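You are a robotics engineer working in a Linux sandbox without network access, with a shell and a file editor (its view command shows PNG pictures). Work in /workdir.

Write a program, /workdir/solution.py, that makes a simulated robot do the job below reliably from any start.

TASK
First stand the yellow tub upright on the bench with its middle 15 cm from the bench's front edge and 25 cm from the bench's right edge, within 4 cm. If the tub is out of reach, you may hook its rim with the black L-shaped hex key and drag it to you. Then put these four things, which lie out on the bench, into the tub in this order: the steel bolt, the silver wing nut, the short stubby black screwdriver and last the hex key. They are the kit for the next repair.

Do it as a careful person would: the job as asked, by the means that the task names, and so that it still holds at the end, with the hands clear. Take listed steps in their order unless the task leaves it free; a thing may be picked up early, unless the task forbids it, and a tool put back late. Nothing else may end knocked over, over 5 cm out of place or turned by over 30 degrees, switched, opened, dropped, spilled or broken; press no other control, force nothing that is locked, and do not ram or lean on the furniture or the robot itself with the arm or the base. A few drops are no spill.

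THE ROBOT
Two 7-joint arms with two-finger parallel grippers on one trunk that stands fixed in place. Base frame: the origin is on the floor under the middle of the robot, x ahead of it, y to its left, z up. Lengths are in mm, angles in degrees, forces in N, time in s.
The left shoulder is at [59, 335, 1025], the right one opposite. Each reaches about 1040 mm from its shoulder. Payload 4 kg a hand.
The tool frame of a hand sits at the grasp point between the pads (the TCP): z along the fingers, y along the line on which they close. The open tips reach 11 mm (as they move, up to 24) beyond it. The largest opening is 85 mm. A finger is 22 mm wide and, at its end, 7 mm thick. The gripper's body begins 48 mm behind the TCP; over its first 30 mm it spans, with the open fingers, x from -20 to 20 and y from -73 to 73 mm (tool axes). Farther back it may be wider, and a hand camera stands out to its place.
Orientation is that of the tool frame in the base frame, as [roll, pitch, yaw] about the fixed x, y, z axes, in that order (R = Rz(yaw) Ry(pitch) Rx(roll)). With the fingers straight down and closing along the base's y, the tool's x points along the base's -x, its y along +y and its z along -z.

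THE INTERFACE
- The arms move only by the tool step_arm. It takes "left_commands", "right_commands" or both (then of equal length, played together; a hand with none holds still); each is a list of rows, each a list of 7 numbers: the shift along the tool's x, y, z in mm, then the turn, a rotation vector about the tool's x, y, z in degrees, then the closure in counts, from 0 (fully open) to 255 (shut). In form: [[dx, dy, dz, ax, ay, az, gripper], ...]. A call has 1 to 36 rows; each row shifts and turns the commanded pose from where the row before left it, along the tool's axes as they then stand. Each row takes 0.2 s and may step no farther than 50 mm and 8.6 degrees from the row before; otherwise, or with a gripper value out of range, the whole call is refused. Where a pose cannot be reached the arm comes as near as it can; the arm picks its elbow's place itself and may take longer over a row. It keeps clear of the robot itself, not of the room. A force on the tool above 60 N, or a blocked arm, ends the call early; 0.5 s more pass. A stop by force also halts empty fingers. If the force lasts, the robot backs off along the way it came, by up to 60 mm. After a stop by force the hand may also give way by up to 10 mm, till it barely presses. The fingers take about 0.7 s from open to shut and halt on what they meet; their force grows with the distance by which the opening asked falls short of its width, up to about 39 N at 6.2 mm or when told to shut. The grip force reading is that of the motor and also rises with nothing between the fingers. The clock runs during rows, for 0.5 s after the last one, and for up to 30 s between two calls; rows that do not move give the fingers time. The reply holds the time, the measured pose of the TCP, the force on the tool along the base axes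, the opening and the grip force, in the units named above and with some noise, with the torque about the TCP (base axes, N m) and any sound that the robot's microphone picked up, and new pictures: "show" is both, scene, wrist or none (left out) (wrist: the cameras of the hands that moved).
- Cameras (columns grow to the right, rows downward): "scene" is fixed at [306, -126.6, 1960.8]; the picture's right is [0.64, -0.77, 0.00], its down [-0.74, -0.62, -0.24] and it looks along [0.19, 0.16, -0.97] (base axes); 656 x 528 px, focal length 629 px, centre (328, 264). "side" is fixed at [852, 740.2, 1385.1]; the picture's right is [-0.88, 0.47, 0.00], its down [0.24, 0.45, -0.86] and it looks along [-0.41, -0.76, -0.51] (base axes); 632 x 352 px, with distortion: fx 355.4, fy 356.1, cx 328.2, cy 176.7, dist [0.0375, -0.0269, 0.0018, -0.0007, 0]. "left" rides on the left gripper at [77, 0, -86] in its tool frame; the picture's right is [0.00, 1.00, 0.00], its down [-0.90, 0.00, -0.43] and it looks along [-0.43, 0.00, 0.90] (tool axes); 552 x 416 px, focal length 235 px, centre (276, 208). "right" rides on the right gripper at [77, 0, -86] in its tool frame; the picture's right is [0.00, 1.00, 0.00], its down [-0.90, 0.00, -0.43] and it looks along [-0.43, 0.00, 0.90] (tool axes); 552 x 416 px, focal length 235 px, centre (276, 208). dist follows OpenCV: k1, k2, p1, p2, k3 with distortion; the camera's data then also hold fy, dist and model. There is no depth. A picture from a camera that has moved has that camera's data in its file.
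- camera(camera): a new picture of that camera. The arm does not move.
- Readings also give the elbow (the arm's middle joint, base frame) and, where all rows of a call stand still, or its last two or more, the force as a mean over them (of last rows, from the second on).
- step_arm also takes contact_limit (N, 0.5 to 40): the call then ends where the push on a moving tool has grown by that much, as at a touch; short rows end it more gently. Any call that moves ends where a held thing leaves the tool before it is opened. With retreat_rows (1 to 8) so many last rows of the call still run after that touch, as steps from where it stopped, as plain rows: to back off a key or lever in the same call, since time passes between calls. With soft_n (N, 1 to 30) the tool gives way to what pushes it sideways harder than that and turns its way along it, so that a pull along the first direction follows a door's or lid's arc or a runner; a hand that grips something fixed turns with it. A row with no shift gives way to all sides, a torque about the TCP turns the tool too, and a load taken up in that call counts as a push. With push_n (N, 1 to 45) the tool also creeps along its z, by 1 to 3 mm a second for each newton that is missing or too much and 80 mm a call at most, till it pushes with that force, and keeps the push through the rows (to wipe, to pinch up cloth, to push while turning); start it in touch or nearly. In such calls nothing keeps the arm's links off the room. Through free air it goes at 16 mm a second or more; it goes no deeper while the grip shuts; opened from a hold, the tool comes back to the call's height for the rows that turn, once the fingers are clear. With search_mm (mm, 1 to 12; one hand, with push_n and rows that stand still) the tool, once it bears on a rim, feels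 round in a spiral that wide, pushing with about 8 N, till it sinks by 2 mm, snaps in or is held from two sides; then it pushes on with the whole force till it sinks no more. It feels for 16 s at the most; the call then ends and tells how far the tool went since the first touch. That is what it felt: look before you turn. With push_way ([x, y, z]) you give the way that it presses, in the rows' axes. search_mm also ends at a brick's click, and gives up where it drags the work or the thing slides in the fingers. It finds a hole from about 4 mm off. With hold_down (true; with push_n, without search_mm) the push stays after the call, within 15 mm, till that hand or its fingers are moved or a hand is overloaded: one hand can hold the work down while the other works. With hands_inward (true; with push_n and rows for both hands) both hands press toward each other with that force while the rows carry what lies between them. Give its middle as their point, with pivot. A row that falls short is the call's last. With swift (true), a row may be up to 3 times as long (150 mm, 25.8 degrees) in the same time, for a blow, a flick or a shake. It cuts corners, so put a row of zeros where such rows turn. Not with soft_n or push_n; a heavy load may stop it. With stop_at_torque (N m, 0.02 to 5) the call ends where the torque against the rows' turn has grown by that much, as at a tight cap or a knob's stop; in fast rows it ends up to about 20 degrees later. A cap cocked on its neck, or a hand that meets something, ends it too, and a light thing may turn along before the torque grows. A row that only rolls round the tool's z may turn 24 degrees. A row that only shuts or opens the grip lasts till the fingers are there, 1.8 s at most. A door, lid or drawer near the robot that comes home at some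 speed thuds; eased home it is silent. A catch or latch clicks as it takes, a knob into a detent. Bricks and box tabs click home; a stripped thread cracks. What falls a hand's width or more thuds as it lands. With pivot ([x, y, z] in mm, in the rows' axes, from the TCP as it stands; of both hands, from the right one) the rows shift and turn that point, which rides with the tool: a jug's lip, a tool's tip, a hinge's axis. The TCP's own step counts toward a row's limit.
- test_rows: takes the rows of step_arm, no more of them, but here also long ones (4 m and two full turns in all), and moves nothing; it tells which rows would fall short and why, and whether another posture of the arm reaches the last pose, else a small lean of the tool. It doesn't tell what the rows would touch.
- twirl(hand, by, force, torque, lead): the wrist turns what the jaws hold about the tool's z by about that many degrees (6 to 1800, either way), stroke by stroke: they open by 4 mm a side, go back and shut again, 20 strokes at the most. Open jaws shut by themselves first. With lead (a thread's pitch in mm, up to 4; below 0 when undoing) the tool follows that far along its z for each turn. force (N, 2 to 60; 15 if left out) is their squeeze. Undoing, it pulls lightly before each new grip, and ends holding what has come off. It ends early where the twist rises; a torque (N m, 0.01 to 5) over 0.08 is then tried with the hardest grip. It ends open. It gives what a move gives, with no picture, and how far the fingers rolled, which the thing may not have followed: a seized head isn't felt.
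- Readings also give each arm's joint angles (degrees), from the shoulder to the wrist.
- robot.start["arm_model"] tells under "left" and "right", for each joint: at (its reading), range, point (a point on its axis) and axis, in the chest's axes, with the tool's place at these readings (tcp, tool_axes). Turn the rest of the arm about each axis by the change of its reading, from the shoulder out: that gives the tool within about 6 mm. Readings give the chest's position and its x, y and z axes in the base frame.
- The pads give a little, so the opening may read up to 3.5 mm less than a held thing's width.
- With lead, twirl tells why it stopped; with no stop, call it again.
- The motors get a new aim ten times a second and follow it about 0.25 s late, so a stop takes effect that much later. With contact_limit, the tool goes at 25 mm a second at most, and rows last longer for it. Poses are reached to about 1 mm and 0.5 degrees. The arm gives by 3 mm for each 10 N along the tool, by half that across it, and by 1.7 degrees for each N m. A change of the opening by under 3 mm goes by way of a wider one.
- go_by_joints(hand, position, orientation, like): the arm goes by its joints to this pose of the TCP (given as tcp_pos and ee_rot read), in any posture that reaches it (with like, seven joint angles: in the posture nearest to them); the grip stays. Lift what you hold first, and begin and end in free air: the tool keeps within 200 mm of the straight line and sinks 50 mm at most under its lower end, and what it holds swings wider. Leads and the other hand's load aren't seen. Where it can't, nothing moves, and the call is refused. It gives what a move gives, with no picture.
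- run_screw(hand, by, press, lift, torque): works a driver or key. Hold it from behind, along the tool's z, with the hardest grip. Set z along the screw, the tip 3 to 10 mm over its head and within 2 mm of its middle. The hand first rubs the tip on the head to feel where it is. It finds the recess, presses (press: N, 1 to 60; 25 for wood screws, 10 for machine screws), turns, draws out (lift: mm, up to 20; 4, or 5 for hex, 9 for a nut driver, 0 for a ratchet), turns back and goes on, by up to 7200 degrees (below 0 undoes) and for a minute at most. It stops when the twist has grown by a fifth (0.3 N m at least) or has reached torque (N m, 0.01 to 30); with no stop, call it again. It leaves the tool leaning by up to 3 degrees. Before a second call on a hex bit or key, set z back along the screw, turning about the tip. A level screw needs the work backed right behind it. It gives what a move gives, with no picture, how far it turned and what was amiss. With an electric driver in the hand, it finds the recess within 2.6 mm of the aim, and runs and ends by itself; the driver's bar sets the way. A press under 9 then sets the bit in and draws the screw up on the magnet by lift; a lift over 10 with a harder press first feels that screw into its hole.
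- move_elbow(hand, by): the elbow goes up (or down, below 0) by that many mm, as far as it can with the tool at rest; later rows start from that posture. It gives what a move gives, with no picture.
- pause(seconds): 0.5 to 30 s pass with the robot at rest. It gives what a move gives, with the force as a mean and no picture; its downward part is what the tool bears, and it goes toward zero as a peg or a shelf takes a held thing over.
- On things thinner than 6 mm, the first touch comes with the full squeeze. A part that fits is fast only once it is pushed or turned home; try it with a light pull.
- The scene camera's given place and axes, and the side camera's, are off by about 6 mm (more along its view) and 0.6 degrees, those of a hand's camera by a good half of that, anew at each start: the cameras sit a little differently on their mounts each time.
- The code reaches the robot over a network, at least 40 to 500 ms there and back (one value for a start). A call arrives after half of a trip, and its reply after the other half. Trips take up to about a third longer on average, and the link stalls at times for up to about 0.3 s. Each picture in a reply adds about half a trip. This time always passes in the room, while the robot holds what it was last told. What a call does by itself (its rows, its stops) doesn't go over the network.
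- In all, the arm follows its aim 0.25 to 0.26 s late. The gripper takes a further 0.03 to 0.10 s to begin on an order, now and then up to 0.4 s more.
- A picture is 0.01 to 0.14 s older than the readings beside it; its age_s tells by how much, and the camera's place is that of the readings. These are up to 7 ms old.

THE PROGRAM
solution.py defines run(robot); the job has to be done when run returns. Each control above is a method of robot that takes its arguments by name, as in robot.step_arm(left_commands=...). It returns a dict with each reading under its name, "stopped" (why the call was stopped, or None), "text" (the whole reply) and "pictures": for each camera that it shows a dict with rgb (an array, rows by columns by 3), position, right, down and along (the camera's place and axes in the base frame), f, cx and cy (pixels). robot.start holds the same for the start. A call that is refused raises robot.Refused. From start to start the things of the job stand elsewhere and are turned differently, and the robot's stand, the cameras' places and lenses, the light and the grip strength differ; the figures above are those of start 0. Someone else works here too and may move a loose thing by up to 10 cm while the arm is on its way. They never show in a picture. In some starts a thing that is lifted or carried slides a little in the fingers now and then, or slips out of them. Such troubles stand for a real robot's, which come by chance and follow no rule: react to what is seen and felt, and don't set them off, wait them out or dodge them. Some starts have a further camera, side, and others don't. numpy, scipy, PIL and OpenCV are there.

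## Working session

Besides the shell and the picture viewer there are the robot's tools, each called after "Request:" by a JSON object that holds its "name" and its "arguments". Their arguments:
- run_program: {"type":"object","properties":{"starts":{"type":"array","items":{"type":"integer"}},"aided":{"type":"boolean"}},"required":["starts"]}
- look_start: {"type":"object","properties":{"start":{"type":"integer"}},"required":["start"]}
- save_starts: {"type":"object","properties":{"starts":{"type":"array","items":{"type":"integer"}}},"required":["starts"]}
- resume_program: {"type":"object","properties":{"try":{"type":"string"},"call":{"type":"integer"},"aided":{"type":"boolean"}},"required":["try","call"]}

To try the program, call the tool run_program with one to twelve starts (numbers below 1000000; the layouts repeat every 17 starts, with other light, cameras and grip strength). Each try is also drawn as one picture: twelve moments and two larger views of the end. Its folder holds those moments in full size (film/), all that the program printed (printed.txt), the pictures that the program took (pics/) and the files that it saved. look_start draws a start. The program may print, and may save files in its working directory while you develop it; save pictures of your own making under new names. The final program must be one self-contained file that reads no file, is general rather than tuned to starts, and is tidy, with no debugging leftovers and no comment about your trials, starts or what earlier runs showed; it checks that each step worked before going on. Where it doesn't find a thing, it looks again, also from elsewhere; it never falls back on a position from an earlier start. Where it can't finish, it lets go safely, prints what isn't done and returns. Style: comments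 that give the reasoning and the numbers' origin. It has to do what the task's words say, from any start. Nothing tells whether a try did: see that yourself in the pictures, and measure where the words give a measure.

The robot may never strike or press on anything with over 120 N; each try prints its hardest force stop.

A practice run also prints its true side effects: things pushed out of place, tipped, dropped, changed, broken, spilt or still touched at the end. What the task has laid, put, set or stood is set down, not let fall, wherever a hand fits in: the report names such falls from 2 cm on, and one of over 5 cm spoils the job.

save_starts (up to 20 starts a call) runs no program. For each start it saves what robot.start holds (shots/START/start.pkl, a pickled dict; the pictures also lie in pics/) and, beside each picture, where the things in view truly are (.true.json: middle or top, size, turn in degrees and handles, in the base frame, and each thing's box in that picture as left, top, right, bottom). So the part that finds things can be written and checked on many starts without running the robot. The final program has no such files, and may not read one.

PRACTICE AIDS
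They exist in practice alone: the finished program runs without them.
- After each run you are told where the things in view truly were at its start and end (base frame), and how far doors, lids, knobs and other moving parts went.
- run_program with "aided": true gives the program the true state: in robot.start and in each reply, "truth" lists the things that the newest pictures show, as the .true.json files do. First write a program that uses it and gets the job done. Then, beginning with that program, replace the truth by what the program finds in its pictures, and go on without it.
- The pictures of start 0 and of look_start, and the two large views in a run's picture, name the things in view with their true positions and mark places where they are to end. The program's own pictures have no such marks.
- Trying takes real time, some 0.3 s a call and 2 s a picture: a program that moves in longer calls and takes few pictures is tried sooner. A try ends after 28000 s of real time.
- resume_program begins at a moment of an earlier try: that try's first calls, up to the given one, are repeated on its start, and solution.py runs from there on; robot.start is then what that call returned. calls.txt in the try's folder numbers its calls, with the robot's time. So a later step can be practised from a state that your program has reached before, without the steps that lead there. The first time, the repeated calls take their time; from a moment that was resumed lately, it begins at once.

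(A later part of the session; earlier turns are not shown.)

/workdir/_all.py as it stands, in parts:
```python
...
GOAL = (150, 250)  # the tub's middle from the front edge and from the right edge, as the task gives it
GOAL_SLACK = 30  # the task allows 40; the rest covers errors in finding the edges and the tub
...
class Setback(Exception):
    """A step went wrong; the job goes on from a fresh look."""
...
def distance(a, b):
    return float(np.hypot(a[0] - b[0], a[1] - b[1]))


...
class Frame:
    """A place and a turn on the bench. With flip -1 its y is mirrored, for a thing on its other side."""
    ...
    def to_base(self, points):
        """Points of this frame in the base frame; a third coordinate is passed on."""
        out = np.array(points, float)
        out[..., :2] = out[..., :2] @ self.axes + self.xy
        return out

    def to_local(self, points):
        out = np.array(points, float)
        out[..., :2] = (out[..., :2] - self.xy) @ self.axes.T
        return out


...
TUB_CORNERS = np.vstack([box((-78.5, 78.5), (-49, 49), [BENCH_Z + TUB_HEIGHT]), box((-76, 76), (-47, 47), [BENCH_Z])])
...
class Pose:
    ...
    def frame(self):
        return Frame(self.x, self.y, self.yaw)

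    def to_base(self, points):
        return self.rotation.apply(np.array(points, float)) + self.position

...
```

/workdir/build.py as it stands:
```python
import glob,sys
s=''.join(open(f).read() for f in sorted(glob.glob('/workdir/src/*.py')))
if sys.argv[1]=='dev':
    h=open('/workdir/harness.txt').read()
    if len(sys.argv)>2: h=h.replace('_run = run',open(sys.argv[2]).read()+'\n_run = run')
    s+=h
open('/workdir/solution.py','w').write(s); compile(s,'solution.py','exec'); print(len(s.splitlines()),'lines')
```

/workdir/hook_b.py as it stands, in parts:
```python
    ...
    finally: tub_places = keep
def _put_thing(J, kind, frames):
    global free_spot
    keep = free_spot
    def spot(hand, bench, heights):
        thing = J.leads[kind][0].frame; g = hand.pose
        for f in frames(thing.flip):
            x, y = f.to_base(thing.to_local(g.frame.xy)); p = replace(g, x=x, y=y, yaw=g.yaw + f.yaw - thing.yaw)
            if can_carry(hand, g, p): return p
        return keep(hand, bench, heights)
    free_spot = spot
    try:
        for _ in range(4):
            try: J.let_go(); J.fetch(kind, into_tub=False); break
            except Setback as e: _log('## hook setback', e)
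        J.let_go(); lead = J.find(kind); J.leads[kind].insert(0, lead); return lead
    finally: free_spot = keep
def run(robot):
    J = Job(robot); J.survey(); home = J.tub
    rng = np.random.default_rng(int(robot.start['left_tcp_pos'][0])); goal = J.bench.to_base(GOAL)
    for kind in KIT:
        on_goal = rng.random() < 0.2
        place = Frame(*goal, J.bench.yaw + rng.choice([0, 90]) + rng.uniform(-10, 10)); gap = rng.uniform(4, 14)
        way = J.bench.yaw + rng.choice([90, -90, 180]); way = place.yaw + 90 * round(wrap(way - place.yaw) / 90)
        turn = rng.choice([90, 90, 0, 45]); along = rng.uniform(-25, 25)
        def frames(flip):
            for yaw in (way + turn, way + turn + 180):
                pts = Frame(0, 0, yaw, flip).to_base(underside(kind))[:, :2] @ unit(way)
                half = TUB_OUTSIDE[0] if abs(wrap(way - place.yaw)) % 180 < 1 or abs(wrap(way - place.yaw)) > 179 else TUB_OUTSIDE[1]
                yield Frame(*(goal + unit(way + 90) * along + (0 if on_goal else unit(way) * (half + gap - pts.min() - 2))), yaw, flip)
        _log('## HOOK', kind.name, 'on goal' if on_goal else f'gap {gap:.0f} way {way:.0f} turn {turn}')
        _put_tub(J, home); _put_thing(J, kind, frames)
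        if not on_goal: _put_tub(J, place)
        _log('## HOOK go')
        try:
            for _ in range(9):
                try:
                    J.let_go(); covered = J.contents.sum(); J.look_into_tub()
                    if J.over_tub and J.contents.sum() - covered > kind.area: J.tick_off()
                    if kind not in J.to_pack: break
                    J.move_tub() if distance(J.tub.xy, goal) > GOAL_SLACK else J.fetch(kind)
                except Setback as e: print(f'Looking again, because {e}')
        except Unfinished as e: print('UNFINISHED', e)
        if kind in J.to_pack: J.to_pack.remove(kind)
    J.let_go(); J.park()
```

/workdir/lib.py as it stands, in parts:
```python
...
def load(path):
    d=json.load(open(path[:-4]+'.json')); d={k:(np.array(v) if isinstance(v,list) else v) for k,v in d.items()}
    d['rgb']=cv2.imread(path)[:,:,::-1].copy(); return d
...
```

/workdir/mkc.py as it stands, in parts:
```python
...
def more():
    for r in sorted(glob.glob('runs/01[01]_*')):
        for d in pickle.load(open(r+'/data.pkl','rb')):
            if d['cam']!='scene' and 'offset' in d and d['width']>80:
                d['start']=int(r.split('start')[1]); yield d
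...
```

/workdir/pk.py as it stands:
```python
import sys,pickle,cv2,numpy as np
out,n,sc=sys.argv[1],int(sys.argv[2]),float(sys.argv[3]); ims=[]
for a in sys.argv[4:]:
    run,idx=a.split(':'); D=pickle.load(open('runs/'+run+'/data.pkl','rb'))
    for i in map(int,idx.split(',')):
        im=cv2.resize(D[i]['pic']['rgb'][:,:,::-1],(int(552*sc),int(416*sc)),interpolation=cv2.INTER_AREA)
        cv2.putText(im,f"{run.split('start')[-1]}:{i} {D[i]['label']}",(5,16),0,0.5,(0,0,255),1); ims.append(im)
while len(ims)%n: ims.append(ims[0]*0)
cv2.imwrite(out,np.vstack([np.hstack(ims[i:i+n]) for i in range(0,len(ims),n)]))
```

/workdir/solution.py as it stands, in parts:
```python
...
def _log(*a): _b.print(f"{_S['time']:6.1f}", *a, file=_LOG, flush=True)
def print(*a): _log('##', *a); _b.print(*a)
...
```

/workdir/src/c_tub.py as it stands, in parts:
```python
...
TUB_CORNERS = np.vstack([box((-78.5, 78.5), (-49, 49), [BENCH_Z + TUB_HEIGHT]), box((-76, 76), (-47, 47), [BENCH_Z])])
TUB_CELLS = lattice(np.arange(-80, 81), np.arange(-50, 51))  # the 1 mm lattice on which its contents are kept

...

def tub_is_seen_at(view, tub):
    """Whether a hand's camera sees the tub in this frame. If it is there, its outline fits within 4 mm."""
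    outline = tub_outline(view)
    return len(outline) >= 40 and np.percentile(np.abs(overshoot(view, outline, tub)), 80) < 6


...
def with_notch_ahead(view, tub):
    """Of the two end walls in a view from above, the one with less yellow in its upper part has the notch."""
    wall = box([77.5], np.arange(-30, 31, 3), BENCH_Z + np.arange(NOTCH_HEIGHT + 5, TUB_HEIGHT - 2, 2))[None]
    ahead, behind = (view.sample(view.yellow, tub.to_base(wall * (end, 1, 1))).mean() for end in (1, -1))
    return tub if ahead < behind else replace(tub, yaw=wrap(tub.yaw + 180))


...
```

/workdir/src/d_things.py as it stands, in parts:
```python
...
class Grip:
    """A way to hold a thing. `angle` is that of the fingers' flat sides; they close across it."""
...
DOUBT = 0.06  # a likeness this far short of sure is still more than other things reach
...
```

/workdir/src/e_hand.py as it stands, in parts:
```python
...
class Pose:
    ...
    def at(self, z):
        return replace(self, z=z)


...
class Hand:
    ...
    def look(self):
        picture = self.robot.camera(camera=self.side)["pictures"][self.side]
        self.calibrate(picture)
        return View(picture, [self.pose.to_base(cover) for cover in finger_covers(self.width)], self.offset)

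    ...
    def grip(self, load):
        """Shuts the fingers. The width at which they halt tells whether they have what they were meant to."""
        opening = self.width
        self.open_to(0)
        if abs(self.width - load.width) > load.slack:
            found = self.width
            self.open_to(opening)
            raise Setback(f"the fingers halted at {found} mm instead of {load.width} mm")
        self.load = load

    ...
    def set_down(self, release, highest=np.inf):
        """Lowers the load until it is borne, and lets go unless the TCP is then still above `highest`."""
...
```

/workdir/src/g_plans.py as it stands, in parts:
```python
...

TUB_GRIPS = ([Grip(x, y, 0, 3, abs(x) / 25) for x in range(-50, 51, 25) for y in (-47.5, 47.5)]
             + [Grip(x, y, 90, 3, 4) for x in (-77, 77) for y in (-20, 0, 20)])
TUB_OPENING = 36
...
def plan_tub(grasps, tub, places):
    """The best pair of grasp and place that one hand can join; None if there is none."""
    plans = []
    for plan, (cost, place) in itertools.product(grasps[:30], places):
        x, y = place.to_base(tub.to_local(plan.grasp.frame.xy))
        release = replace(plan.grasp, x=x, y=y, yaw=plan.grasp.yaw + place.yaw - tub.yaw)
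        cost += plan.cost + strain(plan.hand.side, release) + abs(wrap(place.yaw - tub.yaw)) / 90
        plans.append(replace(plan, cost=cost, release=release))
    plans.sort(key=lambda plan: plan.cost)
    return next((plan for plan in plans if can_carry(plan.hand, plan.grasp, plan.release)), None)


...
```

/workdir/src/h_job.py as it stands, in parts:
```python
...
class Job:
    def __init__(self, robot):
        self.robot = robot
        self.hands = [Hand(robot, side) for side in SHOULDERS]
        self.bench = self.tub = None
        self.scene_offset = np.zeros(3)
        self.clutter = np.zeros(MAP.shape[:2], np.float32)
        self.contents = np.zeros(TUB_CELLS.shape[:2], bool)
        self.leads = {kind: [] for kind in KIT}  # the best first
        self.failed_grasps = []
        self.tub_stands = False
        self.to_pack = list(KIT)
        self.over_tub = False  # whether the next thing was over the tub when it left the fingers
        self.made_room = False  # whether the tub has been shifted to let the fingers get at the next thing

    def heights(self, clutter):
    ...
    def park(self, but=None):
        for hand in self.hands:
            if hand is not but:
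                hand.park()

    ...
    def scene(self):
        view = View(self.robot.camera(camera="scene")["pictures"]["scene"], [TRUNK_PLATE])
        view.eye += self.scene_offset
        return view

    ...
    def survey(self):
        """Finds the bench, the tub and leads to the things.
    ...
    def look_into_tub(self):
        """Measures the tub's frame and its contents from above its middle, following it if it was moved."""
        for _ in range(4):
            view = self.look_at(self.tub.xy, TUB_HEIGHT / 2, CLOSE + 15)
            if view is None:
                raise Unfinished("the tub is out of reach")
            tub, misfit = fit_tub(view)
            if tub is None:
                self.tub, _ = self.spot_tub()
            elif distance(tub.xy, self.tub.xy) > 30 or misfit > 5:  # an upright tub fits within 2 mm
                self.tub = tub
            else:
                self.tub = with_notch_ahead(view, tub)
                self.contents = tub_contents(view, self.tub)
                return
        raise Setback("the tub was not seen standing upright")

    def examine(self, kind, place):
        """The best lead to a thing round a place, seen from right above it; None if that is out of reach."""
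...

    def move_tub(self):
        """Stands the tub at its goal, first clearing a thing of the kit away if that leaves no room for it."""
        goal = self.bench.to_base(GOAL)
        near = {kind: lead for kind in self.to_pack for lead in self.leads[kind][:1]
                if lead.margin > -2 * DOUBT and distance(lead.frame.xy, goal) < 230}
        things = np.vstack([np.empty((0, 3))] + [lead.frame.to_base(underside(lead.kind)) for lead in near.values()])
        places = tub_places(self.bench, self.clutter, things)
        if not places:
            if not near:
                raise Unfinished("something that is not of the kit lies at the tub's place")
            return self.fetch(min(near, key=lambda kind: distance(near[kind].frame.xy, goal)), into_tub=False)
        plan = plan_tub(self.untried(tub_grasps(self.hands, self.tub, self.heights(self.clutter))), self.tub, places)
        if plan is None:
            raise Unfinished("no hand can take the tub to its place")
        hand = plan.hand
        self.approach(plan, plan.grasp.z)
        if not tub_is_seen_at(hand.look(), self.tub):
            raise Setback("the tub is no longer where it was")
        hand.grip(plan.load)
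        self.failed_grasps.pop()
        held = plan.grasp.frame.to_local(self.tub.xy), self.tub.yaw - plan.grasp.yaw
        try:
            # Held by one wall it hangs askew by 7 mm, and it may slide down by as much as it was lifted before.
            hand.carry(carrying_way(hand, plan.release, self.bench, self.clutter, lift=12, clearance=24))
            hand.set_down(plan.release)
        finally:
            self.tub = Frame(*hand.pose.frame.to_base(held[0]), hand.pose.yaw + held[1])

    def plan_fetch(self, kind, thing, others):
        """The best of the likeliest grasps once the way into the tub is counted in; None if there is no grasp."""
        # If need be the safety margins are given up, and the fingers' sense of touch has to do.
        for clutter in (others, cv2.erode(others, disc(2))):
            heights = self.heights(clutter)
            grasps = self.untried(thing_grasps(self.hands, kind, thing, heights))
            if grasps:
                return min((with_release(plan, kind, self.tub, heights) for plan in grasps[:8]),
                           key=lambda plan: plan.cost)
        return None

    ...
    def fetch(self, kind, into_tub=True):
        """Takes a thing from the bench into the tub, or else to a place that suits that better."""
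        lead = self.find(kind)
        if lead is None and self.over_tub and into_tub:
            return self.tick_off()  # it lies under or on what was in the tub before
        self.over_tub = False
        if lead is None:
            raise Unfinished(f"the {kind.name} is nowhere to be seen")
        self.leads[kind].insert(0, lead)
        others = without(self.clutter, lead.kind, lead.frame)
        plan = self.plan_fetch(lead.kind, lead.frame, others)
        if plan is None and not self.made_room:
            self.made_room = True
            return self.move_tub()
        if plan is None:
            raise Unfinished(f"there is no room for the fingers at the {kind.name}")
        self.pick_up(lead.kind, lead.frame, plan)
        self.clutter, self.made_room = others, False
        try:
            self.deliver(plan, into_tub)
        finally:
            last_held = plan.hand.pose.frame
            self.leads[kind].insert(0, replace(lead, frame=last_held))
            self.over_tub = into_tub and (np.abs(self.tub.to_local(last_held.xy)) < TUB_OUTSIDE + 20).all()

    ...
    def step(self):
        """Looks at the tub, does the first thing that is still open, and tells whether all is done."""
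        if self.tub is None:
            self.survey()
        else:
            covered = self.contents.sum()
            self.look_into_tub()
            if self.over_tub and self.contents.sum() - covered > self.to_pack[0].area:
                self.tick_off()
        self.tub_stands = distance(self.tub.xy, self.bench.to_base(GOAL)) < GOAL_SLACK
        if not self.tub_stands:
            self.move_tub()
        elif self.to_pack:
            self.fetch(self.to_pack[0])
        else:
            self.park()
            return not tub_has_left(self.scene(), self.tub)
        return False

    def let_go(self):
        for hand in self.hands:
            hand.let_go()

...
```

```bash
cd /workdir && awk '$1>=219 && $1<=345' runs/018_start53/log.txt | grep -v "sight\|fit_tub\|pic" | cut -c1-190 | head -70
```

```text
 219.8   look_into_tub  => 1.47 F(463,-52,-174) area 0 ERR 2.1 0 at [151 250]
 219.8 fetch bolt
 219.8 examine bolt [450 -117]
 222.9   examine  => [0.70 F(448,-118,6)] ERR bolt [4.5 -0.92] -3 tilt 60
 222.9   plan_fetch bolt F(448,-118,6) => Plan(39.4 right P(449,-125,823.8|96,38,0) open 77 w 57 -> P(436,-44,831.9|106,38,0)) 
 235.7   lower right P(449,-125,848.8|96,38,0) => -0.54 P(450,-123,848.3|96,38,-0) w 77.1 F [0.4, 0.4, 0.1]
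 238.5   lower right P(449,-125,822.8|96,38,0) => 0.06 P(449,-125,822.9|96,38,-0) w 77.1 F [0.8, 0.0, 0.6]
 238.5   tub_has_left F(463,-52,-174) => False n 191 [-2.6 -1.12 0.52]
 240.6       TRUTH bolt [448, -117, 808] -172.0 tilt 60 [795.0, 822.0]
 240.6   grip right Load(57) => None P(449,-126,822.4|96,38,-0) w 57.2 F [-0.6, 0.3, -0.1]
 240.6   carrying_way right P(436,-44,831.9|106,38,0) F(312,-301,0) => [6] WAY bend 0 lifts 82x6
 243.1       TRUTH bolt [446, -118, 808] -167.0 tilt 60 [795.0, 822.0]
 243.1       REPLY ['stopped in row 8 (right hand): the held thing left the tool; the commanded pose is now the measured one']
 243.1 ## Looking again, because the load slipped out of the fingers
 246.2 look_into_tub 
 252.3   look_into_tub  => 1.40 F(462,-50,-174) area 0 ERR 2.2 -0 at [150 251]
 252.3 fetch bolt
 252.3 examine bolt [450 -125]
 255.6   examine  => [0.68 F(442,-117,10)] ERR bolt [3.7 -1.46] -2 tilt 60
 255.6   plan_fetch bolt F(442,-117,10) => None 
 255.6 move_tub 
 255.6   plan_tub [374] F(462,-50,-174) [12] => Plan(28.1 right P(467,-98,864.0|6,0,0) open 36 w 3 -> P(462,-79,864.0|0,0,0)) 
 266.7   lower right P(467,-98,864.0|6,0,0) => -1.10 P(465,-99,862.9|6,-0,-0) w 35.6 F [-0.4, 0.0, -1.0]
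 266.7   tub_is_seen_at F(462,-50,-174) => True n 579 [-1.69 -0.47 1.63]
 268.6   grip right Load(3) => None P(465,-99,864.7|6,0,1) w 3.3 F [0.6, 1.4, 3.0]
 268.6   carrying_way right P(462,-79,864.0|0,0,0) F(312,-301,0) => [P(465,-99,906.0|6,0,1) P(463,-89,906.0|3,0,0) P(462,-79,906.0|-0,0,0) P(462,-79,906.0|-0,0,0)] WAY bend 0 lifts 42x4
 270.7       TRUTH parts tub [461, -51, 874] -84.0 tilt 3 [837.0, 911.0]
 272.3       TRUTH parts tub [462, -31, 875] -90.0 tilt 3 [838.0, 913.0]
 272.3   carry right [P(465,-99,906.0|6,0,1) P(463,-89,906.0|3,0,0) P(462,-79,906.0|-0,0,0) P(462,-79,906.0|-0,0,0)] => None P(462,-78,905.5|0,-0,-0) w 2.5 F [-0.3, -0.1, -1.1]
 272.3 set_down right P(462,-79,864.0|0,0,0)
 275.0       TRUTH parts tub [461, -30, 837] -90.0 tilt 2 [800.0, 873.0]
 275.0       REPLY ['touch']
 275.0   lower right P(462,-79,861.0|0,0,0) => 5.3 P(461,-77,866.3|0,0,0) w 2.5 F [-0.4, 0.1, 0.2]
 278.4   set_down  => None P(462,-76,934.8|0,0,0) w 14.1 F [0.0, -0.3, -0.7]
 278.4   move_tub  => None 
 278.4   fetch  => None 
 278.4 look_into_tub 
 283.7   look_into_tub  => 1.75 F(463,-30,-180) area 0 ERR 2.0 0 at [151 271]
 283.7 fetch bolt
 283.7 examine bolt [442 -117]
 287.0   examine  => [0.76 F(443,-117,10)] ERR bolt [2.6 -1.72] -2 tilt 60
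 287.0   plan_fetch bolt F(443,-117,10) => Plan(22.8 right P(443,-117,821.3|100,0,0) open 77 w 57 -> P(432,-32,824.8|90,0,0)) 
 299.8   lower right P(443,-117,846.3|100,0,0) => -1.06 P(443,-118,845.2|101,-0,0) w 77.0 F [0.5, 0.0, -0.1]
 299.8 ## Looking again, because the bolt is no longer where it was
 303.2 look_into_tub 
 309.1   look_into_tub  => 1.66 F(463,-30,-180) area 0 ERR 2.3 0 at [152 272]
 309.1 fetch bolt
 309.1 examine bolt [443 -117]
 312.4   examine  => [0.75 F(443,-117,10)] ERR bolt [3.2 -1.35] -2 tilt 60
 312.4   plan_fetch bolt F(443,-117,10) => Plan(23.0 left P(443,-117,821.3|-80,0,0) open 77 w 57 -> P(432,-28,824.8|-90,0,0)) 
 332.1   lower left P(443,-117,846.3|-80,0,0) => -0.26 P(443,-116,846.0|-80,-0,-0) w 76.8 F [0.8, 0.4, 0.2]
 335.0   lower left P(443,-117,820.3|-80,0,0) => -1.16 P(442,-117,819.1|-79,-0,0) w 76.8 F [0.0, 0.4, -0.2]
 335.0   tub_has_left F(463,-30,-180) => False n 187 [-6.4 -2.2 -0.03]
 336.9       TRUTH bolt [443, -119, 808] -166.0 tilt 60 [795.0, 822.0]
 336.9   grip left Load(57) => None P(442,-117,820.0|-79,0,0) w 57.6 F [0.5, -0.3, -0.7]
 336.9   carrying_way left P(432,-28,824.8|-90,0,0) F(312,-301,0) => [6] WAY bend 0 lifts 82x6
 339.7       TRUTH bolt [441, -122, 892] -166.0 tilt 60 [879.0, 906.0]
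 341.8       TRUTH bolt [434, -28, 890] -177.0 tilt 61 [875.0, 904.0]
 343.0       TRUTH bolt [432, -30, 890] -177.0 tilt 61 [876.0, 904.0]
 343.0   carry left [6] => None P(431,-28,903.8|-90,0,0) w 56.7 F [-0.6, -0.4, 0.2]
 343.0   tub_is_seen_at F(463,-30,-180) => True n 313 [-2.8 -1.28 2.2]
 343.0 set_down left P(432,-28,824.8|-90,0,0) 840
```

```bash
cd /workdir && python3 - <<'E'
def edit(p,*pairs):
    s=open(p).read()
    for a,b in pairs:
        assert s.count(a)==1,(a,s.count(a)); s=s.replace(a,b)
    open(p,'w').write(s)
edit('src/g_plans.py',('itertools.product(grasps[:30], places)','itertools.product(grasps, places)'))
edit('src/h_job.py',
('''        self.made_room = False  # whether the tub has been shifted to let the fingers get at the next thing
''','''        self.tub_shifts = 0  # how often the tub has been shifted to let the fingers get at a thing
'''),
('''        near = {kind: lead for kind in self.to_pack for lead in self.leads[kind][:1]
                if lead.margin > -2 * DOUBT and distance(lead.frame.xy, goal) < 230}
''','''        near = self.things_near(goal)
'''),
('''    def move_tub(self):
''','''    def things_near(self, place):
        """A close look at each thing to be packed that may be in the way of a tub at a place, or of a hand on it."""
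        leads = {kind: self.examine(kind, lead.frame.xy) for kind in self.to_pack for lead in self.leads[kind][:1]
                 if distance(lead.frame.xy, place) < 240}
        return {kind: lead for kind, lead in leads.items() if lead and lead.margin > -DOUBT}

    def move_tub(self):
'''),
('''        if plan is None and not self.made_room:
            self.made_room = True
''','''        if plan is None and self.tub_shifts < 4:
            self.tub_shifts += 1
'''),
('''        self.clutter, self.made_room = others, False
''','''        self.clutter = others
'''))
b=open('hook_b.py').read(); b=b[:b.index('def _put_thing')]
open('hook_d.py','w').write(b+'''
def run(robot):
    global tub_places
    J = Job(robot); J.survey(); goal = J.bench.to_base(GOAL)
    rng = np.random.default_rng(int(robot.start['left_tcp_pos'][0]))
    for name in ('bolt', 'bolt', 'stubby screwdriver', 'bolt'):
        J.scene(); t = np.array(_S['now'][name]['centre'][:2])
        if J.bench.to_local(t).min() < 60: continue
        opts = []
        for yaw in rng.uniform(0, 360, 12):
            off = (rng.uniform(-40, 40), rng.choice([-1, 1]) * rng.uniform(5, 35)); f = Frame(*(t + Frame(0, 0, yaw).to_base(off)), yaw)
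            if J.bench.to_local(f.to_base(TUB_CORNERS))[:, :2].min() > 5: opts.append((0, f))
        keep, tn = tub_places, J.things_near; tub_places = lambda *a: opts; J.things_near = lambda p: {}
        for _ in range(3):
            try: J.let_go(); J.look_into_tub(); J.move_tub(); break
            except Setback as e: _log('## hook setback', e)
            except Unfinished as e: _log('## hook', e); break
        tub_places, J.things_near = keep, tn
        J.scene(); _log('## HOOK on', name, 'tilt', _S['now']['parts tub']['tilt'], _S['now']['parts tub']['foot_top_z'])
        try:
            for _ in range(4):
                try:
                    J.let_go(); J.look_into_tub()
                    if distance(J.tub.xy, goal) < GOAL_SLACK: break
                    J.move_tub()
                except Setback as e: print(f'Looking again, because {e}')
            else: return
        except Unfinished as e: print('UNFINISHED', e); return
    J.let_go(); J.park()
''')
E
python3 build.py dev hook_d.py
```

```text
1569 lines
```

Request:
{"name": "run_program", "arguments": {"starts": [57,59,65,54], "aided": true}}

```text
start 57: the program ran to its end; ended at 147 s after 74 calls; force stops 0; side effects: none; picture: runs/019_start57/film.png
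truly, at the start (base frame, mm): parts tub middle [848.0, -176.0, 835.0], turned 89.0 degrees; bolt middle [693.0, -77.0, 809.0], turned -58.0 degrees; wing nut middle [517.0, 276.0, 810.0], turned -108.0 degrees; stubby screwdriver middle [515.0, -149.0, 816.0], turned 80.0 degrees; large hex key middle [630.0, 249.0, 804.0], turned -164.0 degrees; fan plug middle [716.0, 314.0, 807.0], turned 11.0 degrees; fan lock ring middle [715.0, 325.0, 808.0], turned to 360.0 degrees (shut 0.0, open 360.0)
truly, at the end (base frame, mm): parts tub middle [657.0, -54.0, 850.0], turned 99.0 degrees; bolt middle [693.0, -77.0, 809.0], turned -58.0 degrees; wing nut middle [517.0, 276.0, 810.0], turned -108.0 degrees; stubby screwdriver middle [515.0, -149.0, 816.0], turned 80.0 degrees; large hex key middle [630.0, 249.0, 804.0], turned -164.0 degrees; pencil middle [823.0, -12.0, 804.0], turned -4.0 degrees; fan lead middle [832.0, 118.0, 802.0]; fan plug middle [716.0, 314.0, 807.0], turned 11.0 degrees
truly, parts that move: fan lock ring turns from 0 (shut) to 360 (open) degrees: 360 at the start, 360 to 360 on the way, 360 at the end; fan rotor turns from 0 (shut) to 360 (open) degrees: -0 at the start, -0 to -0 on the way, -0 at the end; bottom third small parts cabinet drawer slides from 0 (shut) to 125 (open) mm: 0 at the start, 0 to 0 on the way, 0 at the end; bottom right small parts cabinet drawer slides from 0 (shut) to 125 (open) mm: 0 at the start, 0 to 0 on the way, 0 at the end; third right small parts cabinet drawer slides from 0 (shut) to 125 (open) mm: 0 at the start, 0 to 0 on the way, 0 at the end; heater lock ring turns from 0 (shut) to 360 (open) degrees: 0 at the start, 0 to 0 on the way, 0 at the end; sensor housing slides from 0 (shut) to 0 (open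) mm: 0 at the start, 0 to 0 on the way, 0 at the end; unit button slides from 0 (shut) to 2 (open) mm: -0 at the start, -0 to -0 on the way, -0 at the end
Looking again, because the tub was not seen standing upright
Looking again, because the tub was not seen standing upright
Looking again, because the tub was not seen standing upright
Looking again, because the tub was not seen standing upright

start 59: the program ran to its end; ended at 382 s after 177 calls; force stops 0; side effects: pencil was pushed out of place; picture: runs/019_start59/film.png
truly, at the start (base frame, mm): parts tub middle [758.0, -230.0, 835.0], turned -90.0 degrees; bolt middle [646.0, -45.0, 809.0], turned 104.0 degrees; wing nut middle [551.0, 277.0, 810.0], turned 92.0 degrees; stubby screwdriver middle [415.0, -264.0, 816.0], turned 33.0 degrees; large hex key middle [529.0, 158.0, 804.0], turned -89.0 degrees
truly, at the end (base frame, mm): parts tub middle [627.0, -46.0, 847.0], turned -132.0 degrees; bolt middle [648.0, -44.0, 809.0], turned 104.0 degrees; wing nut middle [551.0, 277.0, 810.0], turned 92.0 degrees; stubby screwdriver middle [415.0, -264.0, 816.0], turned 33.0 degrees; large hex key middle [529.0, 158.0, 804.0], turned -89.0 degrees; pencil middle [699.0, -95.0, 804.0], turned -4.0 degrees; fan lead middle [782.0, 18.0, 802.0]; fan plug middle [666.0, 214.0, 807.0], turned 11.0 degrees; fan lock ring middle [665.0, 225.0, 808.0], turned to 360.0 degrees (shut 0.0, open 360.0); cooling fan middle [915.0, 100.0, 851.0], turned -140.0 degrees; marker pen middle [908.0, -140.0, 809.0], turned -20.0 degrees; capacitor middle [1016.0, -28.0, 1092.0], turned -90.0 degrees
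truly, parts that move: fan rotor turns from 0 (shut) to 360 (open) degrees: -0 at the start, -0 to -0 on the way, -0 at the end; fan lock ring turns from 0 (shut) to 360 (open) degrees: 360 at the start, 360 to 360 on the way, 360 at the end; heater lock ring turns from 0 (shut) to 360 (open) degrees: 0 at the start, 0 to 0 on the way, 0 at the end; power button slides from 0 (shut) to 1 (open) mm: -0 at the start, -0 to -0 on the way, -0 at the end; settings button slides from 0 (shut) to 1 (open) mm: -0 at the start, -0 to -0 on the way, -0 at the end; down arrow button slides from 0 (shut) to 1 (open) mm: -0 at the start, -0 to -0 on the way, -0 at the end; up arrow button slides from 0 (shut) to 1 (open) mm: -0 at the start, -0 to -0 on the way, -0 at the end; bottom right small parts cabinet drawer slides from 0 (shut) to 125 (open) mm: 0 at the start, 0 to 0 on the way, 0 at the end
Looking again, because the fingers halted at 6.9 mm instead of 3 mm
Looking again, because the fingers halted at 7.3 mm instead of 3 mm
Looking again, because the tub was not seen standing upright
Looking again, because the tub was not seen standing upright
Looking again, because the tub was not seen standing upright
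Looking again, because the tub was not seen standing upright

start 65: the program ran to its end; ended at 268 s after 112 calls; force stops 0; side effects: pencil was pushed out of place; picture: runs/019_start65/film.png
truly, at the start (base frame, mm): parts tub middle [780.0, -176.0, 835.0], turned 54.0 degrees; bolt middle [660.0, -34.0, 809.0], turned 33.0 degrees; wing nut middle [569.0, 250.0, 810.0], turned 42.0 degrees; stubby screwdriver middle [504.0, -194.0, 816.0], turned -51.0 degrees; large hex key middle [501.0, 363.0, 804.0], turned -124.0 degrees
truly, at the end (base frame, mm): parts tub middle [665.0, -10.0, 846.0], turned 93.0 degrees; bolt middle [661.0, -34.0, 809.0], turned 33.0 degrees; wing nut middle [569.0, 250.0, 810.0], turned 42.0 degrees; stubby screwdriver middle [504.0, -194.0, 816.0], turned -51.0 degrees; large hex key middle [501.0, 363.0, 804.0], turned -124.0 degrees; pencil middle [792.0, -17.0, 804.0], turned -4.0 degrees; fan lead middle [782.0, 118.0, 802.0]; fan plug middle [666.0, 314.0, 807.0], turned 11.0 degrees; fan lock ring middle [665.0, 325.0, 808.0], turned to 360.0 degrees (shut 0.0, open 360.0); fan rotor middle [914.0, 201.0, 856.0], turned to -0.0 degrees (shut 0.0, open 360.0); cooling fan middle [915.0, 200.0, 851.0], turned -140.0 degrees; marker pen middle [1002.0, -40.0, 809.0], turned -20.0 degrees; bolt middle [1041.0, 38.0, 1020.0], turned 0.0 degrees; wing nut middle [1027.0, 169.0, 1021.0], turned -7.0 degrees; relay board middle [965.0, 325.0, 808.0], turned -76.0 degrees; capacitor middle [1017.0, 72.0, 1092.0], turned -90.0 degrees
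truly, parts that move: fan lock ring turns from 0 (shut) to 360 (open) degrees: 360 at the start, 360 to 360 on the way, 360 at the end; fan rotor turns from 0 (shut) to 360 (open) degrees: -0 at the start, -0 to -0 on the way, -0 at the end; heater lock ring turns from 0 (shut) to 360 (open) degrees: 0 at the start, 0 to 0 on the way, 0 at the end; sensor housing slides from 0 (shut) to 0 (open) mm: 0 at the start, 0 to 0 on the way, 0 at the end; unit button slides from 0 (shut) to 2 (open) mm: -0 at the start, -0 to -0 on the way, -0 at the end; power button slides from 0 (shut) to 1 (open) mm: -0 at the start, -0 to -0 on the way, -0 at the end; settings button slides from 0 (shut) to 1 (open) mm: -0 at the start, -0 to -0 on the way, -0 at the end; down arrow button slides from 0 (shut) to 1 (open) mm: -0 at the start, -0 to -0 on the way, -0 at the end
Looking again, because the tub is no longer where it was
Looking again, because the fingers halted at 7.8 mm instead of 3 mm
Looking again, because the tub is no longer where it was
Looking again, because the fingers halted at 7.9 mm instead of 3 mm

start 54: the program ran to its end; ended at 448 s after 179 calls; force stops 0; side effects: none; picture: runs/019_start54/film.png
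truly, at the start (base frame, mm): parts tub middle [775.0, -203.0, 835.0], turned -90.0 degrees; work bench top [750.0, 550.0, 800.0], turned -90.0 degrees; bolt middle [564.0, 97.0, 809.0], turned 107.0 degrees; wing nut middle [408.0, 294.0, 810.0], turned -143.0 degrees; stubby screwdriver middle [396.0, -235.0, 816.0], turned 86.0 degrees; large hex key middle [586.0, 232.0, 804.0], turned -134.0 degrees; pencil middle [703.0, -62.0, 804.0], turned -4.0 degrees
truly, at the end (base frame, mm): parts tub middle [506.0, -50.0, 835.0], turned -120.0 degrees; work bench top [750.0, 550.0, 800.0], turned -90.0 degrees; bolt middle [566.0, 98.0, 809.0], turned 107.0 degrees; wing nut middle [408.0, 294.0, 810.0], turned -143.0 degrees; stubby screwdriver middle [396.0, -235.0, 816.0], turned 86.0 degrees; large hex key middle [586.0, 232.0, 804.0], turned -134.0 degrees; heater lead middle [695.0, 622.0, 805.0]
truly, parts that move: bottom right small parts cabinet drawer slides from 0 (shut) to 125 (open) mm: 0 at the start, 0 to 0 on the way, 0 at the end; fan rotor turns from 0 (shut) to 360 (open) degrees: -0 at the start, -0 to -0 on the way, -0 at the end; fan lock ring turns from 0 (shut) to 360 (open) degrees: 360 at the start, 360 to 360 on the way, 360 at the end; third right small parts cabinet drawer slides from 0 (shut) to 125 (open) mm: 0 at the start, 0 to 0 on the way, 0 at the end; bottom third small parts cabinet drawer slides from 0 (shut) to 125 (open) mm: 0 at the start, 0 to 0 on the way, 0 at the end; heater lock ring turns from 0 (shut) to 360 (open) degrees: 0 at the start, 0 to 0 on the way, 0 at the end; sensor housing slides from 0 (shut) to 0 (open) mm: 0 at the start, 0 to 0 on the way, 0 at the end; unit button slides from 0 (shut) to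 2 (open) mm: -0 at the start, -0 to -0 on the way, -0 at the end
Looking again, because the fingers halted at 5.6 mm instead of 3 mm
```

```bash
cd /workdir && for s in 57 59 65 54; do echo == $s; grep "HOOK on\|fit_tub\|grip\|seen_at\|##\| pic " runs/019_start$s/log.txt | awk '/HOOK on/{n=0; print; next} {n++; if (n<=9 && seen) print} /HOOK on/{seen=1} BEGIN{seen=0}' | cut -c1-110; done 2>&1 | head -20; python3 - <<'E'
import re
for s in (57,59,65,54):
    L=open(f'/workdir/runs/019_start{s}/log.txt').read()
    for part in L.split('## HOOK on')[1:]:
        print(s,part.split('\n')[0],'|',' '.join(f'{a}:{b}' for a,b in re.findall(r'pic (\d+) \w+\n.*fit_tub  => \[\S+ (\S+)\]',part)[:3]),'|',re.findall(r'tub_is_seen_at.*=> (\w+).*(\[.*\])',part)[:2],re.findall(r'halted at (\S+)',part))
E
```

```text
== 57
 115.2 ## HOOK on bolt tilt 12 [799.0, 900.0]
== 59
 159.0 ## HOOK on bolt tilt 14 [799.0, 892.0]
 338.0 ## HOOK on bolt tilt 10 [799.0, 895.0]
== 65
 121.8 ## HOOK on bolt tilt 16 [799.0, 896.0]
== 54
 137.5 ## HOOK on bolt tilt 10 [799.0, 893.0]
 291.7 ## HOOK on bolt tilt 6 [799.0, 888.0]
 383.1 ## HOOK on bolt tilt 8 [803.0, 892.0]
57  bolt tilt 12 [799.0, 900.0] | 15:6.1 16:6.4 17:6.3 | [] []
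59  bolt tilt 14 [799.0, 892.0] | 17:3.7 18:2.9 22:2.5 | [('True', '[-5.7 -3.7 3.3]'), ('True', '[1.77 2.3 2.6]')] ['6.9', '7.3']
59  bolt tilt 10 [799.0, 895.0] | 35:5.8 36:5.9 37:5.8 | [] []
65  bolt tilt 16 [799.0, 896.0] | 15:3.5 19:3.3 23:3.2 | [('False', '[-0.27 7.6 11.3]'), ('True', '[1.64 4.0 4.7]')] ['7.8', '7.9']
54  bolt tilt 10 [799.0, 893.0] | 15:3.5 19:3.4 23:0.97 | [('True', '[-2.6 -1.93 2.4]'), ('True', '[-2.3 -1.33 3.6]')] ['5.6']
54  bolt tilt 6 [799.0, 888.0] | 28:3.5 32:0.87 35:0.93 | [('True', '[-4.8 -3.1 5.0]'), ('True', '[0.25 2.1 2.2]')] []
54  bolt tilt 8 [803.0, 892.0] | 38:3.3 42:0.82 | [('True', '[-6.0 -3.6 4.3]')] []
```

```bash
cd /workdir && grep -h "look_into_tub  =>" runs/01[0-8]*/log.txt | awk '{print $4}' | grep -v None | sort -n | awk '{a[NR]=$1} END{print NR, a[1], a[int(NR/2)], a[int(NR*0.95)], a[NR-4],a[NR-3],a[NR-2],a[NR-1],a[NR]}'; python3 pk.py v/a.png 3 0.75 019_start57:15 019_start59:17,19,35 019_start65:15,17
```

```text
328 0.77 1.41 1.78 1.94 1.96 1.97 2.0 2.0
```

View /workdir/v/a.png

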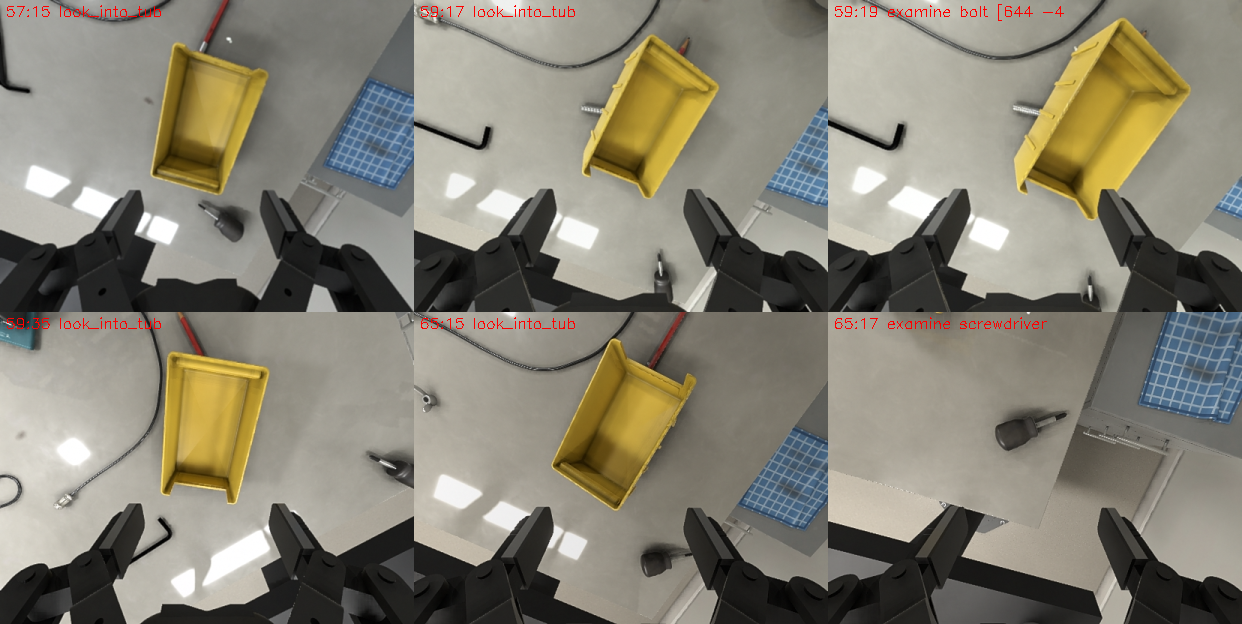

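```bash
cd /workdir && cat > ed.py <<'E'
def edit(p,*pairs):
    s=open(p).read()
    for a,b in pairs:
        assert s.count(a)==1,(a,s.count(a)); s=s.replace(a,b)
    open(p,'w').write(s)
E
python3 - <<'E'
from ed import edit
edit('src/c_tub.py',
('''TUB_CELLS = ''','''LEVEL_MISFIT, ASKEW_MISFIT = 3, 12  # its outline fits within 2 mm, or within 7 if it has come down on the bolt
TUB_CELLS = '''),
('''def tub_is_seen_at(view, tub):
    """Whether a hand's camera sees the tub in this frame. If it is there, its outline fits within 4 mm."""''',
'''def tub_is_seen_at(view, tub, misfit):
    """Whether a hand's camera sees the tub in this frame. From the side, the frame's own error adds up to 3 mm."""'''),
('80) < 6\n','80) < misfit + 3\n'))
edit('src/e_hand.py',
('''        if abs(self.width - load.width) > load.slack:''','''        if abs(self.width - load.width) > load.slack or self.width < load.width / 2:'''))
edit('src/g_plans.py',
('''TUB_GRIPS = ([Grip(x, y, 0, 3, abs(x) / 25) for x in range(-50, 51, 25) for y in (-47.5, 47.5)]
             + [Grip(x, y, 90, 3, 4) for x in (-77, 77) for y in (-20, 0, 20)])''',
'''# A wall is 3 mm thick. One that stands askew keeps the pads up to 7 mm farther apart until the tub is lifted.
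TUB_GRIPS = ([Grip(x, y, 0, 3, abs(x) / 25, 7) for x in range(-50, 51, 25) for y in (-47.5, 47.5)]
             + [Grip(x, y, 90, 3, 4, 7) for x in (-77, 77) for y in (-20, 0, 20)])'''))
edit('src/h_job.py',
('''        self.tub_stands = False
''','''        self.tub_is_level = self.tub_stands = False
'''),
('''        self.tub_shifts = 0  # how often the tub has been shifted to let the fingers get at a thing
''','''        self.tub_shifts = 0
'''),
('''misfit > 5:  # an upright tub fits within 2 mm''','''misfit > ASKEW_MISFIT:'''),
('''                self.tub = with_notch_ahead(view, tub)
''','''                self.tub, self.tub_is_level = with_notch_ahead(view, tub), misfit < LEVEL_MISFIT
'''),
('''        if not tub_is_seen_at(hand.look(), self.tub):
            raise Setback("the tub is no longer where it was")
        hand.grip''','''        if not tub_is_seen_at(hand.look(), self.tub, ASKEW_MISFIT):
            raise Setback("the tub is no longer where it was")
        hand.grip'''),
('''                if not tub_is_seen_at(hand.look(), self.tub):''','''                if not tub_is_seen_at(hand.look(), self.tub, LEVEL_MISFIT):'''),
('''            hand.set_down(plan.release)
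        finally:
            self.tub =''','''            # The touch ends the way down. If the tub stood askew it is held up to 25 mm deeper than planned.
            hand.set_down(plan.release.at(plan.release.z - 25 * (not self.tub_is_level)))
        finally:
            self.tub ='''),
('''        if plan is None and self.tub_shifts < 4:
            self.tub_shifts += 1
''','''        if plan is None and self.may_shift_tub():
'''),
('''    def plan_fetch(self''','''    def may_shift_tub(self):
        """Whether the tub, although at its goal, may be stood afresh once more. That must not go on for ever."""
        self.tub_shifts += 1
        return self.tub_shifts <= 4

    def plan_fetch(self'''),
('''        if not self.tub_stands:
''','''        if not self.tub_stands or (not self.tub_is_level and self.may_shift_tub()):
'''))
E
sed -i 's/self.tub_is_level))/self.tub_is_level))/' src/h_job.py; grep -n "tub_is_level" src/h_job.py
```

```text
22:        self.tub_is_level = self.tub_stands = False
125:                self.tub, self.tub_is_level = with_notch_ahead(view, tub), misfit < LEVEL_MISFIT
212:            hand.set_down(plan.release.at(plan.release.z - 25 * (not self.tub_is_level)))
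305:        if not self.tub_stands or (not self.tub_is_level and self.may_shift_tub()):
```

```bash
cd /workdir && python3 - <<'E'
from ed import edit
edit('src/h_job.py',(" - 25 * (not self.tub_is_level)))"," - 25))"))
edit('hook_d.py',("if distance(J.tub.xy, goal) < GOAL_SLACK: break","if distance(J.tub.xy, goal) < GOAL_SLACK and J.tub_is_level: break"),("for _ in range(4):\n                try:\n                    J.let_go(); J.look_into_tub()\n                    if distance(J.tub.xy, goal)","for _ in range(5):\n                try:\n                    J.let_go(); J.look_into_tub()\n                    if distance(J.tub.xy, goal)"))
E
python3 build.py dev hook_d.py
```

```text
1576 lines
```

Request:
{"name": "run_program", "arguments": {"starts": [57,59,65,52], "aided": true}}

```text
start 57: the program ran to its end; ended at 372 s after 183 calls; force stops 0; side effects: none; picture: runs/020_start57/film.png
truly, at the start (base frame, mm): parts tub middle [848.0, -176.0, 835.0], turned 89.0 degrees; bolt middle [693.0, -77.0, 809.0], turned -58.0 degrees; wing nut middle [517.0, 276.0, 810.0], turned -108.0 degrees; stubby screwdriver middle [515.0, -149.0, 816.0], turned 80.0 degrees; large hex key middle [630.0, 249.0, 804.0], turned -164.0 degrees; fan plug middle [716.0, 314.0, 807.0], turned 11.0 degrees; fan lock ring middle [715.0, 325.0, 808.0], turned to 360.0 degrees (shut 0.0, open 360.0)
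truly, at the end (base frame, mm): parts tub middle [562.0, 4.0, 835.0], turned 80.0 degrees; work bench top [800.0, 600.0, 800.0], turned -90.0 degrees; bolt middle [695.0, -77.0, 809.0], turned -59.0 degrees; wing nut middle [517.0, 276.0, 810.0], turned -108.0 degrees; stubby screwdriver middle [515.0, -149.0, 816.0], turned 80.0 degrees; large hex key middle [630.0, 249.0, 804.0], turned -164.0 degrees
truly, parts that move: fan lock ring turns from 0 (shut) to 360 (open) degrees: 360 at the start, 360 to 360 on the way, 360 at the end; fan rotor turns from 0 (shut) to 360 (open) degrees: -0 at the start, -0 to -0 on the way, -0 at the end; bottom third small parts cabinet drawer slides from 0 (shut) to 125 (open) mm: 0 at the start, 0 to 0 on the way, 0 at the end; bottom right small parts cabinet drawer slides from 0 (shut) to 125 (open) mm: 0 at the start, 0 to 0 on the way, 0 at the end; third right small parts cabinet drawer slides from 0 (shut) to 125 (open) mm: 0 at the start, 0 to 0 on the way, 0 at the end; heater lock ring turns from 0 (shut) to 360 (open) degrees: 0 at the start, 0 to 0 on the way, 0 at the end; sensor housing slides from 0 (shut) to 0 (open) mm: 0 at the start, 0 to 0 on the way, 0 at the end; unit button slides from 0 (shut) to 2 (open) mm: -0 at the start, -0 to -0 on the way, -0 at the end

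start 59: the program ran to its end; ended at 391 s after 166 calls; force stops 0; side effects: pencil was pushed out of place; picture: runs/020_start59/film.png
truly, at the start (base frame, mm): parts tub middle [758.0, -230.0, 835.0], turned -90.0 degrees; bolt middle [646.0, -45.0, 809.0], turned 104.0 degrees; wing nut middle [551.0, 277.0, 810.0], turned 92.0 degrees; stubby screwdriver middle [415.0, -264.0, 816.0], turned 33.0 degrees; large hex key middle [529.0, 158.0, 804.0], turned -89.0 degrees
truly, at the end (base frame, mm): parts tub middle [506.0, -99.0, 835.0], turned -100.0 degrees; bolt middle [647.0, -44.0, 809.0], turned 104.0 degrees; wing nut middle [551.0, 277.0, 810.0], turned 92.0 degrees; stubby screwdriver middle [415.0, -264.0, 816.0], turned 33.0 degrees; large hex key middle [529.0, 158.0, 804.0], turned -89.0 degrees; notebook middle [510.0, 900.0, 806.0], turned 0.0 degrees
truly, parts that move: fan rotor turns from 0 (shut) to 360 (open) degrees: -0 at the start, -0 to -0 on the way, -0 at the end; fan lock ring turns from 0 (shut) to 360 (open) degrees: 360 at the start, 360 to 360 on the way, 360 at the end; heater lock ring turns from 0 (shut) to 360 (open) degrees: 0 at the start, 0 to 0 on the way, 0 at the end; power button slides from 0 (shut) to 1 (open) mm: -0 at the start, -0 to -0 on the way, -0 at the end; settings button slides from 0 (shut) to 1 (open) mm: -0 at the start, -0 to -0 on the way, -0 at the end; down arrow button slides from 0 (shut) to 1 (open) mm: -0 at the start, -0 to -0 on the way, -0 at the end; up arrow button slides from 0 (shut) to 1 (open) mm: -0 at the start, -0 to -0 on the way, -0 at the end; bottom right small parts cabinet drawer slides from 0 (shut) to 125 (open) mm: 0 at the start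, 0 to 0 on the way, 0 at the end

start 65: the program ran to its end; ended at 392 s after 183 calls; force stops 0; side effects: none; picture: runs/020_start65/film.png
truly, at the start (base frame, mm): parts tub middle [780.0, -176.0, 835.0], turned 54.0 degrees; bolt middle [660.0, -34.0, 809.0], turned 33.0 degrees; wing nut middle [569.0, 250.0, 810.0], turned 42.0 degrees; stubby screwdriver middle [504.0, -194.0, 816.0], turned -51.0 degrees; large hex key middle [501.0, 363.0, 804.0], turned -124.0 degrees
truly, at the end (base frame, mm): parts tub middle [512.0, 0.0, 835.0], turned 100.0 degrees; bolt middle [661.0, -34.0, 809.0], turned 36.0 degrees; wing nut middle [569.0, 250.0, 810.0], turned 42.0 degrees; stubby screwdriver middle [504.0, -194.0, 816.0], turned -51.0 degrees; large hex key middle [501.0, 363.0, 804.0], turned -124.0 degrees
truly, parts that move: fan lock ring turns from 0 (shut) to 360 (open) degrees: 360 at the start, 360 to 360 on the way, 360 at the end; fan rotor turns from 0 (shut) to 360 (open) degrees: -0 at the start, -0 to -0 on the way, -0 at the end; heater lock ring turns from 0 (shut) to 360 (open) degrees: 0 at the start, 0 to 0 on the way, 0 at the end; sensor housing slides from 0 (shut) to 0 (open) mm: 0 at the start, 0 to 0 on the way, 0 at the end; unit button slides from 0 (shut) to 2 (open) mm: -0 at the start, -0 to -0 on the way, -0 at the end; power button slides from 0 (shut) to 1 (open) mm: -0 at the start, -0 to -0 on the way, -0 at the end; settings button slides from 0 (shut) to 1 (open) mm: -0 at the start, -0 to -0 on the way, -0 at the end; down arrow button slides from 0 (shut) to 1 (open) mm: -0 at the start, -0 to -0 on the way, -0 at the end
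Looking again, because the tub is no longer where it was

start 52: the program ran to its end; ended at 452 s after 209 calls; force stops 0; side effects: none; picture: runs/020_start52/film.png
truly, at the start (base frame, mm): parts tub middle [758.0, -255.0, 835.0], turned 86.0 degrees; bolt middle [483.0, 80.0, 809.0], turned -100.0 degrees; wing nut middle [543.0, 227.0, 810.0], turned -64.0 degrees; stubby screwdriver middle [426.0, -202.0, 816.0], turned 103.0 degrees; large hex key middle [418.0, 348.0, 804.0], turned -60.0 degrees; fan plug middle [616.0, 264.0, 807.0], turned 11.0 degrees; fan lock ring middle [615.0, 275.0, 808.0], turned to 360.0 degrees (shut 0.0, open 360.0)
truly, at the end (base frame, mm): parts tub middle [464.0, -48.0, 835.0], turned 70.0 degrees; bolt middle [483.0, 80.0, 809.0], turned -101.0 degrees; wing nut middle [543.0, 227.0, 810.0], turned -64.0 degrees; stubby screwdriver middle [432.0, -200.0, 816.0], turned 103.0 degrees; large hex key middle [418.0, 348.0, 804.0], turned -60.0 degrees; heater lead middle [645.0, 622.0, 805.0]; thermostat middle [670.0, 550.0, 828.0], turned -90.0 degrees; heater lock ring middle [664.0, 498.0, 832.0], turned to 0.0 degrees (shut 0.0, open 360.0); heater plug middle [664.0, 487.0, 832.0], turned 104.0 degrees
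truly, parts that move: fan lock ring turns from 0 (shut) to 360 (open) degrees: 360 at the start, 360 to 360 on the way, 360 at the end; heater lock ring turns from 0 (shut) to 360 (open) degrees: 0 at the start, 0 to 0 on the way, 0 at the end; fan rotor turns from 0 (shut) to 360 (open) degrees: -0 at the start, -0 to -0 on the way, -0 at the end; bottom right small parts cabinet drawer slides from 0 (shut) to 125 (open) mm: 0 at the start, 0 to 0 on the way, 0 at the end; sensor housing slides from 0 (shut) to 0 (open) mm: 0 at the start, 0 to 0 on the way, 0 at the end; unit button slides from 0 (shut) to 2 (open) mm: -0 at the start, -0 to -0 on the way, -0 at the end; power button slides from 0 (shut) to 1 (open) mm: -0 at the start, -0 to -0 on the way, -0 at the end; settings button slides from 0 (shut) to 1 (open) mm: -0 at the start, -0 to -0 on the way, -0 at the end
```

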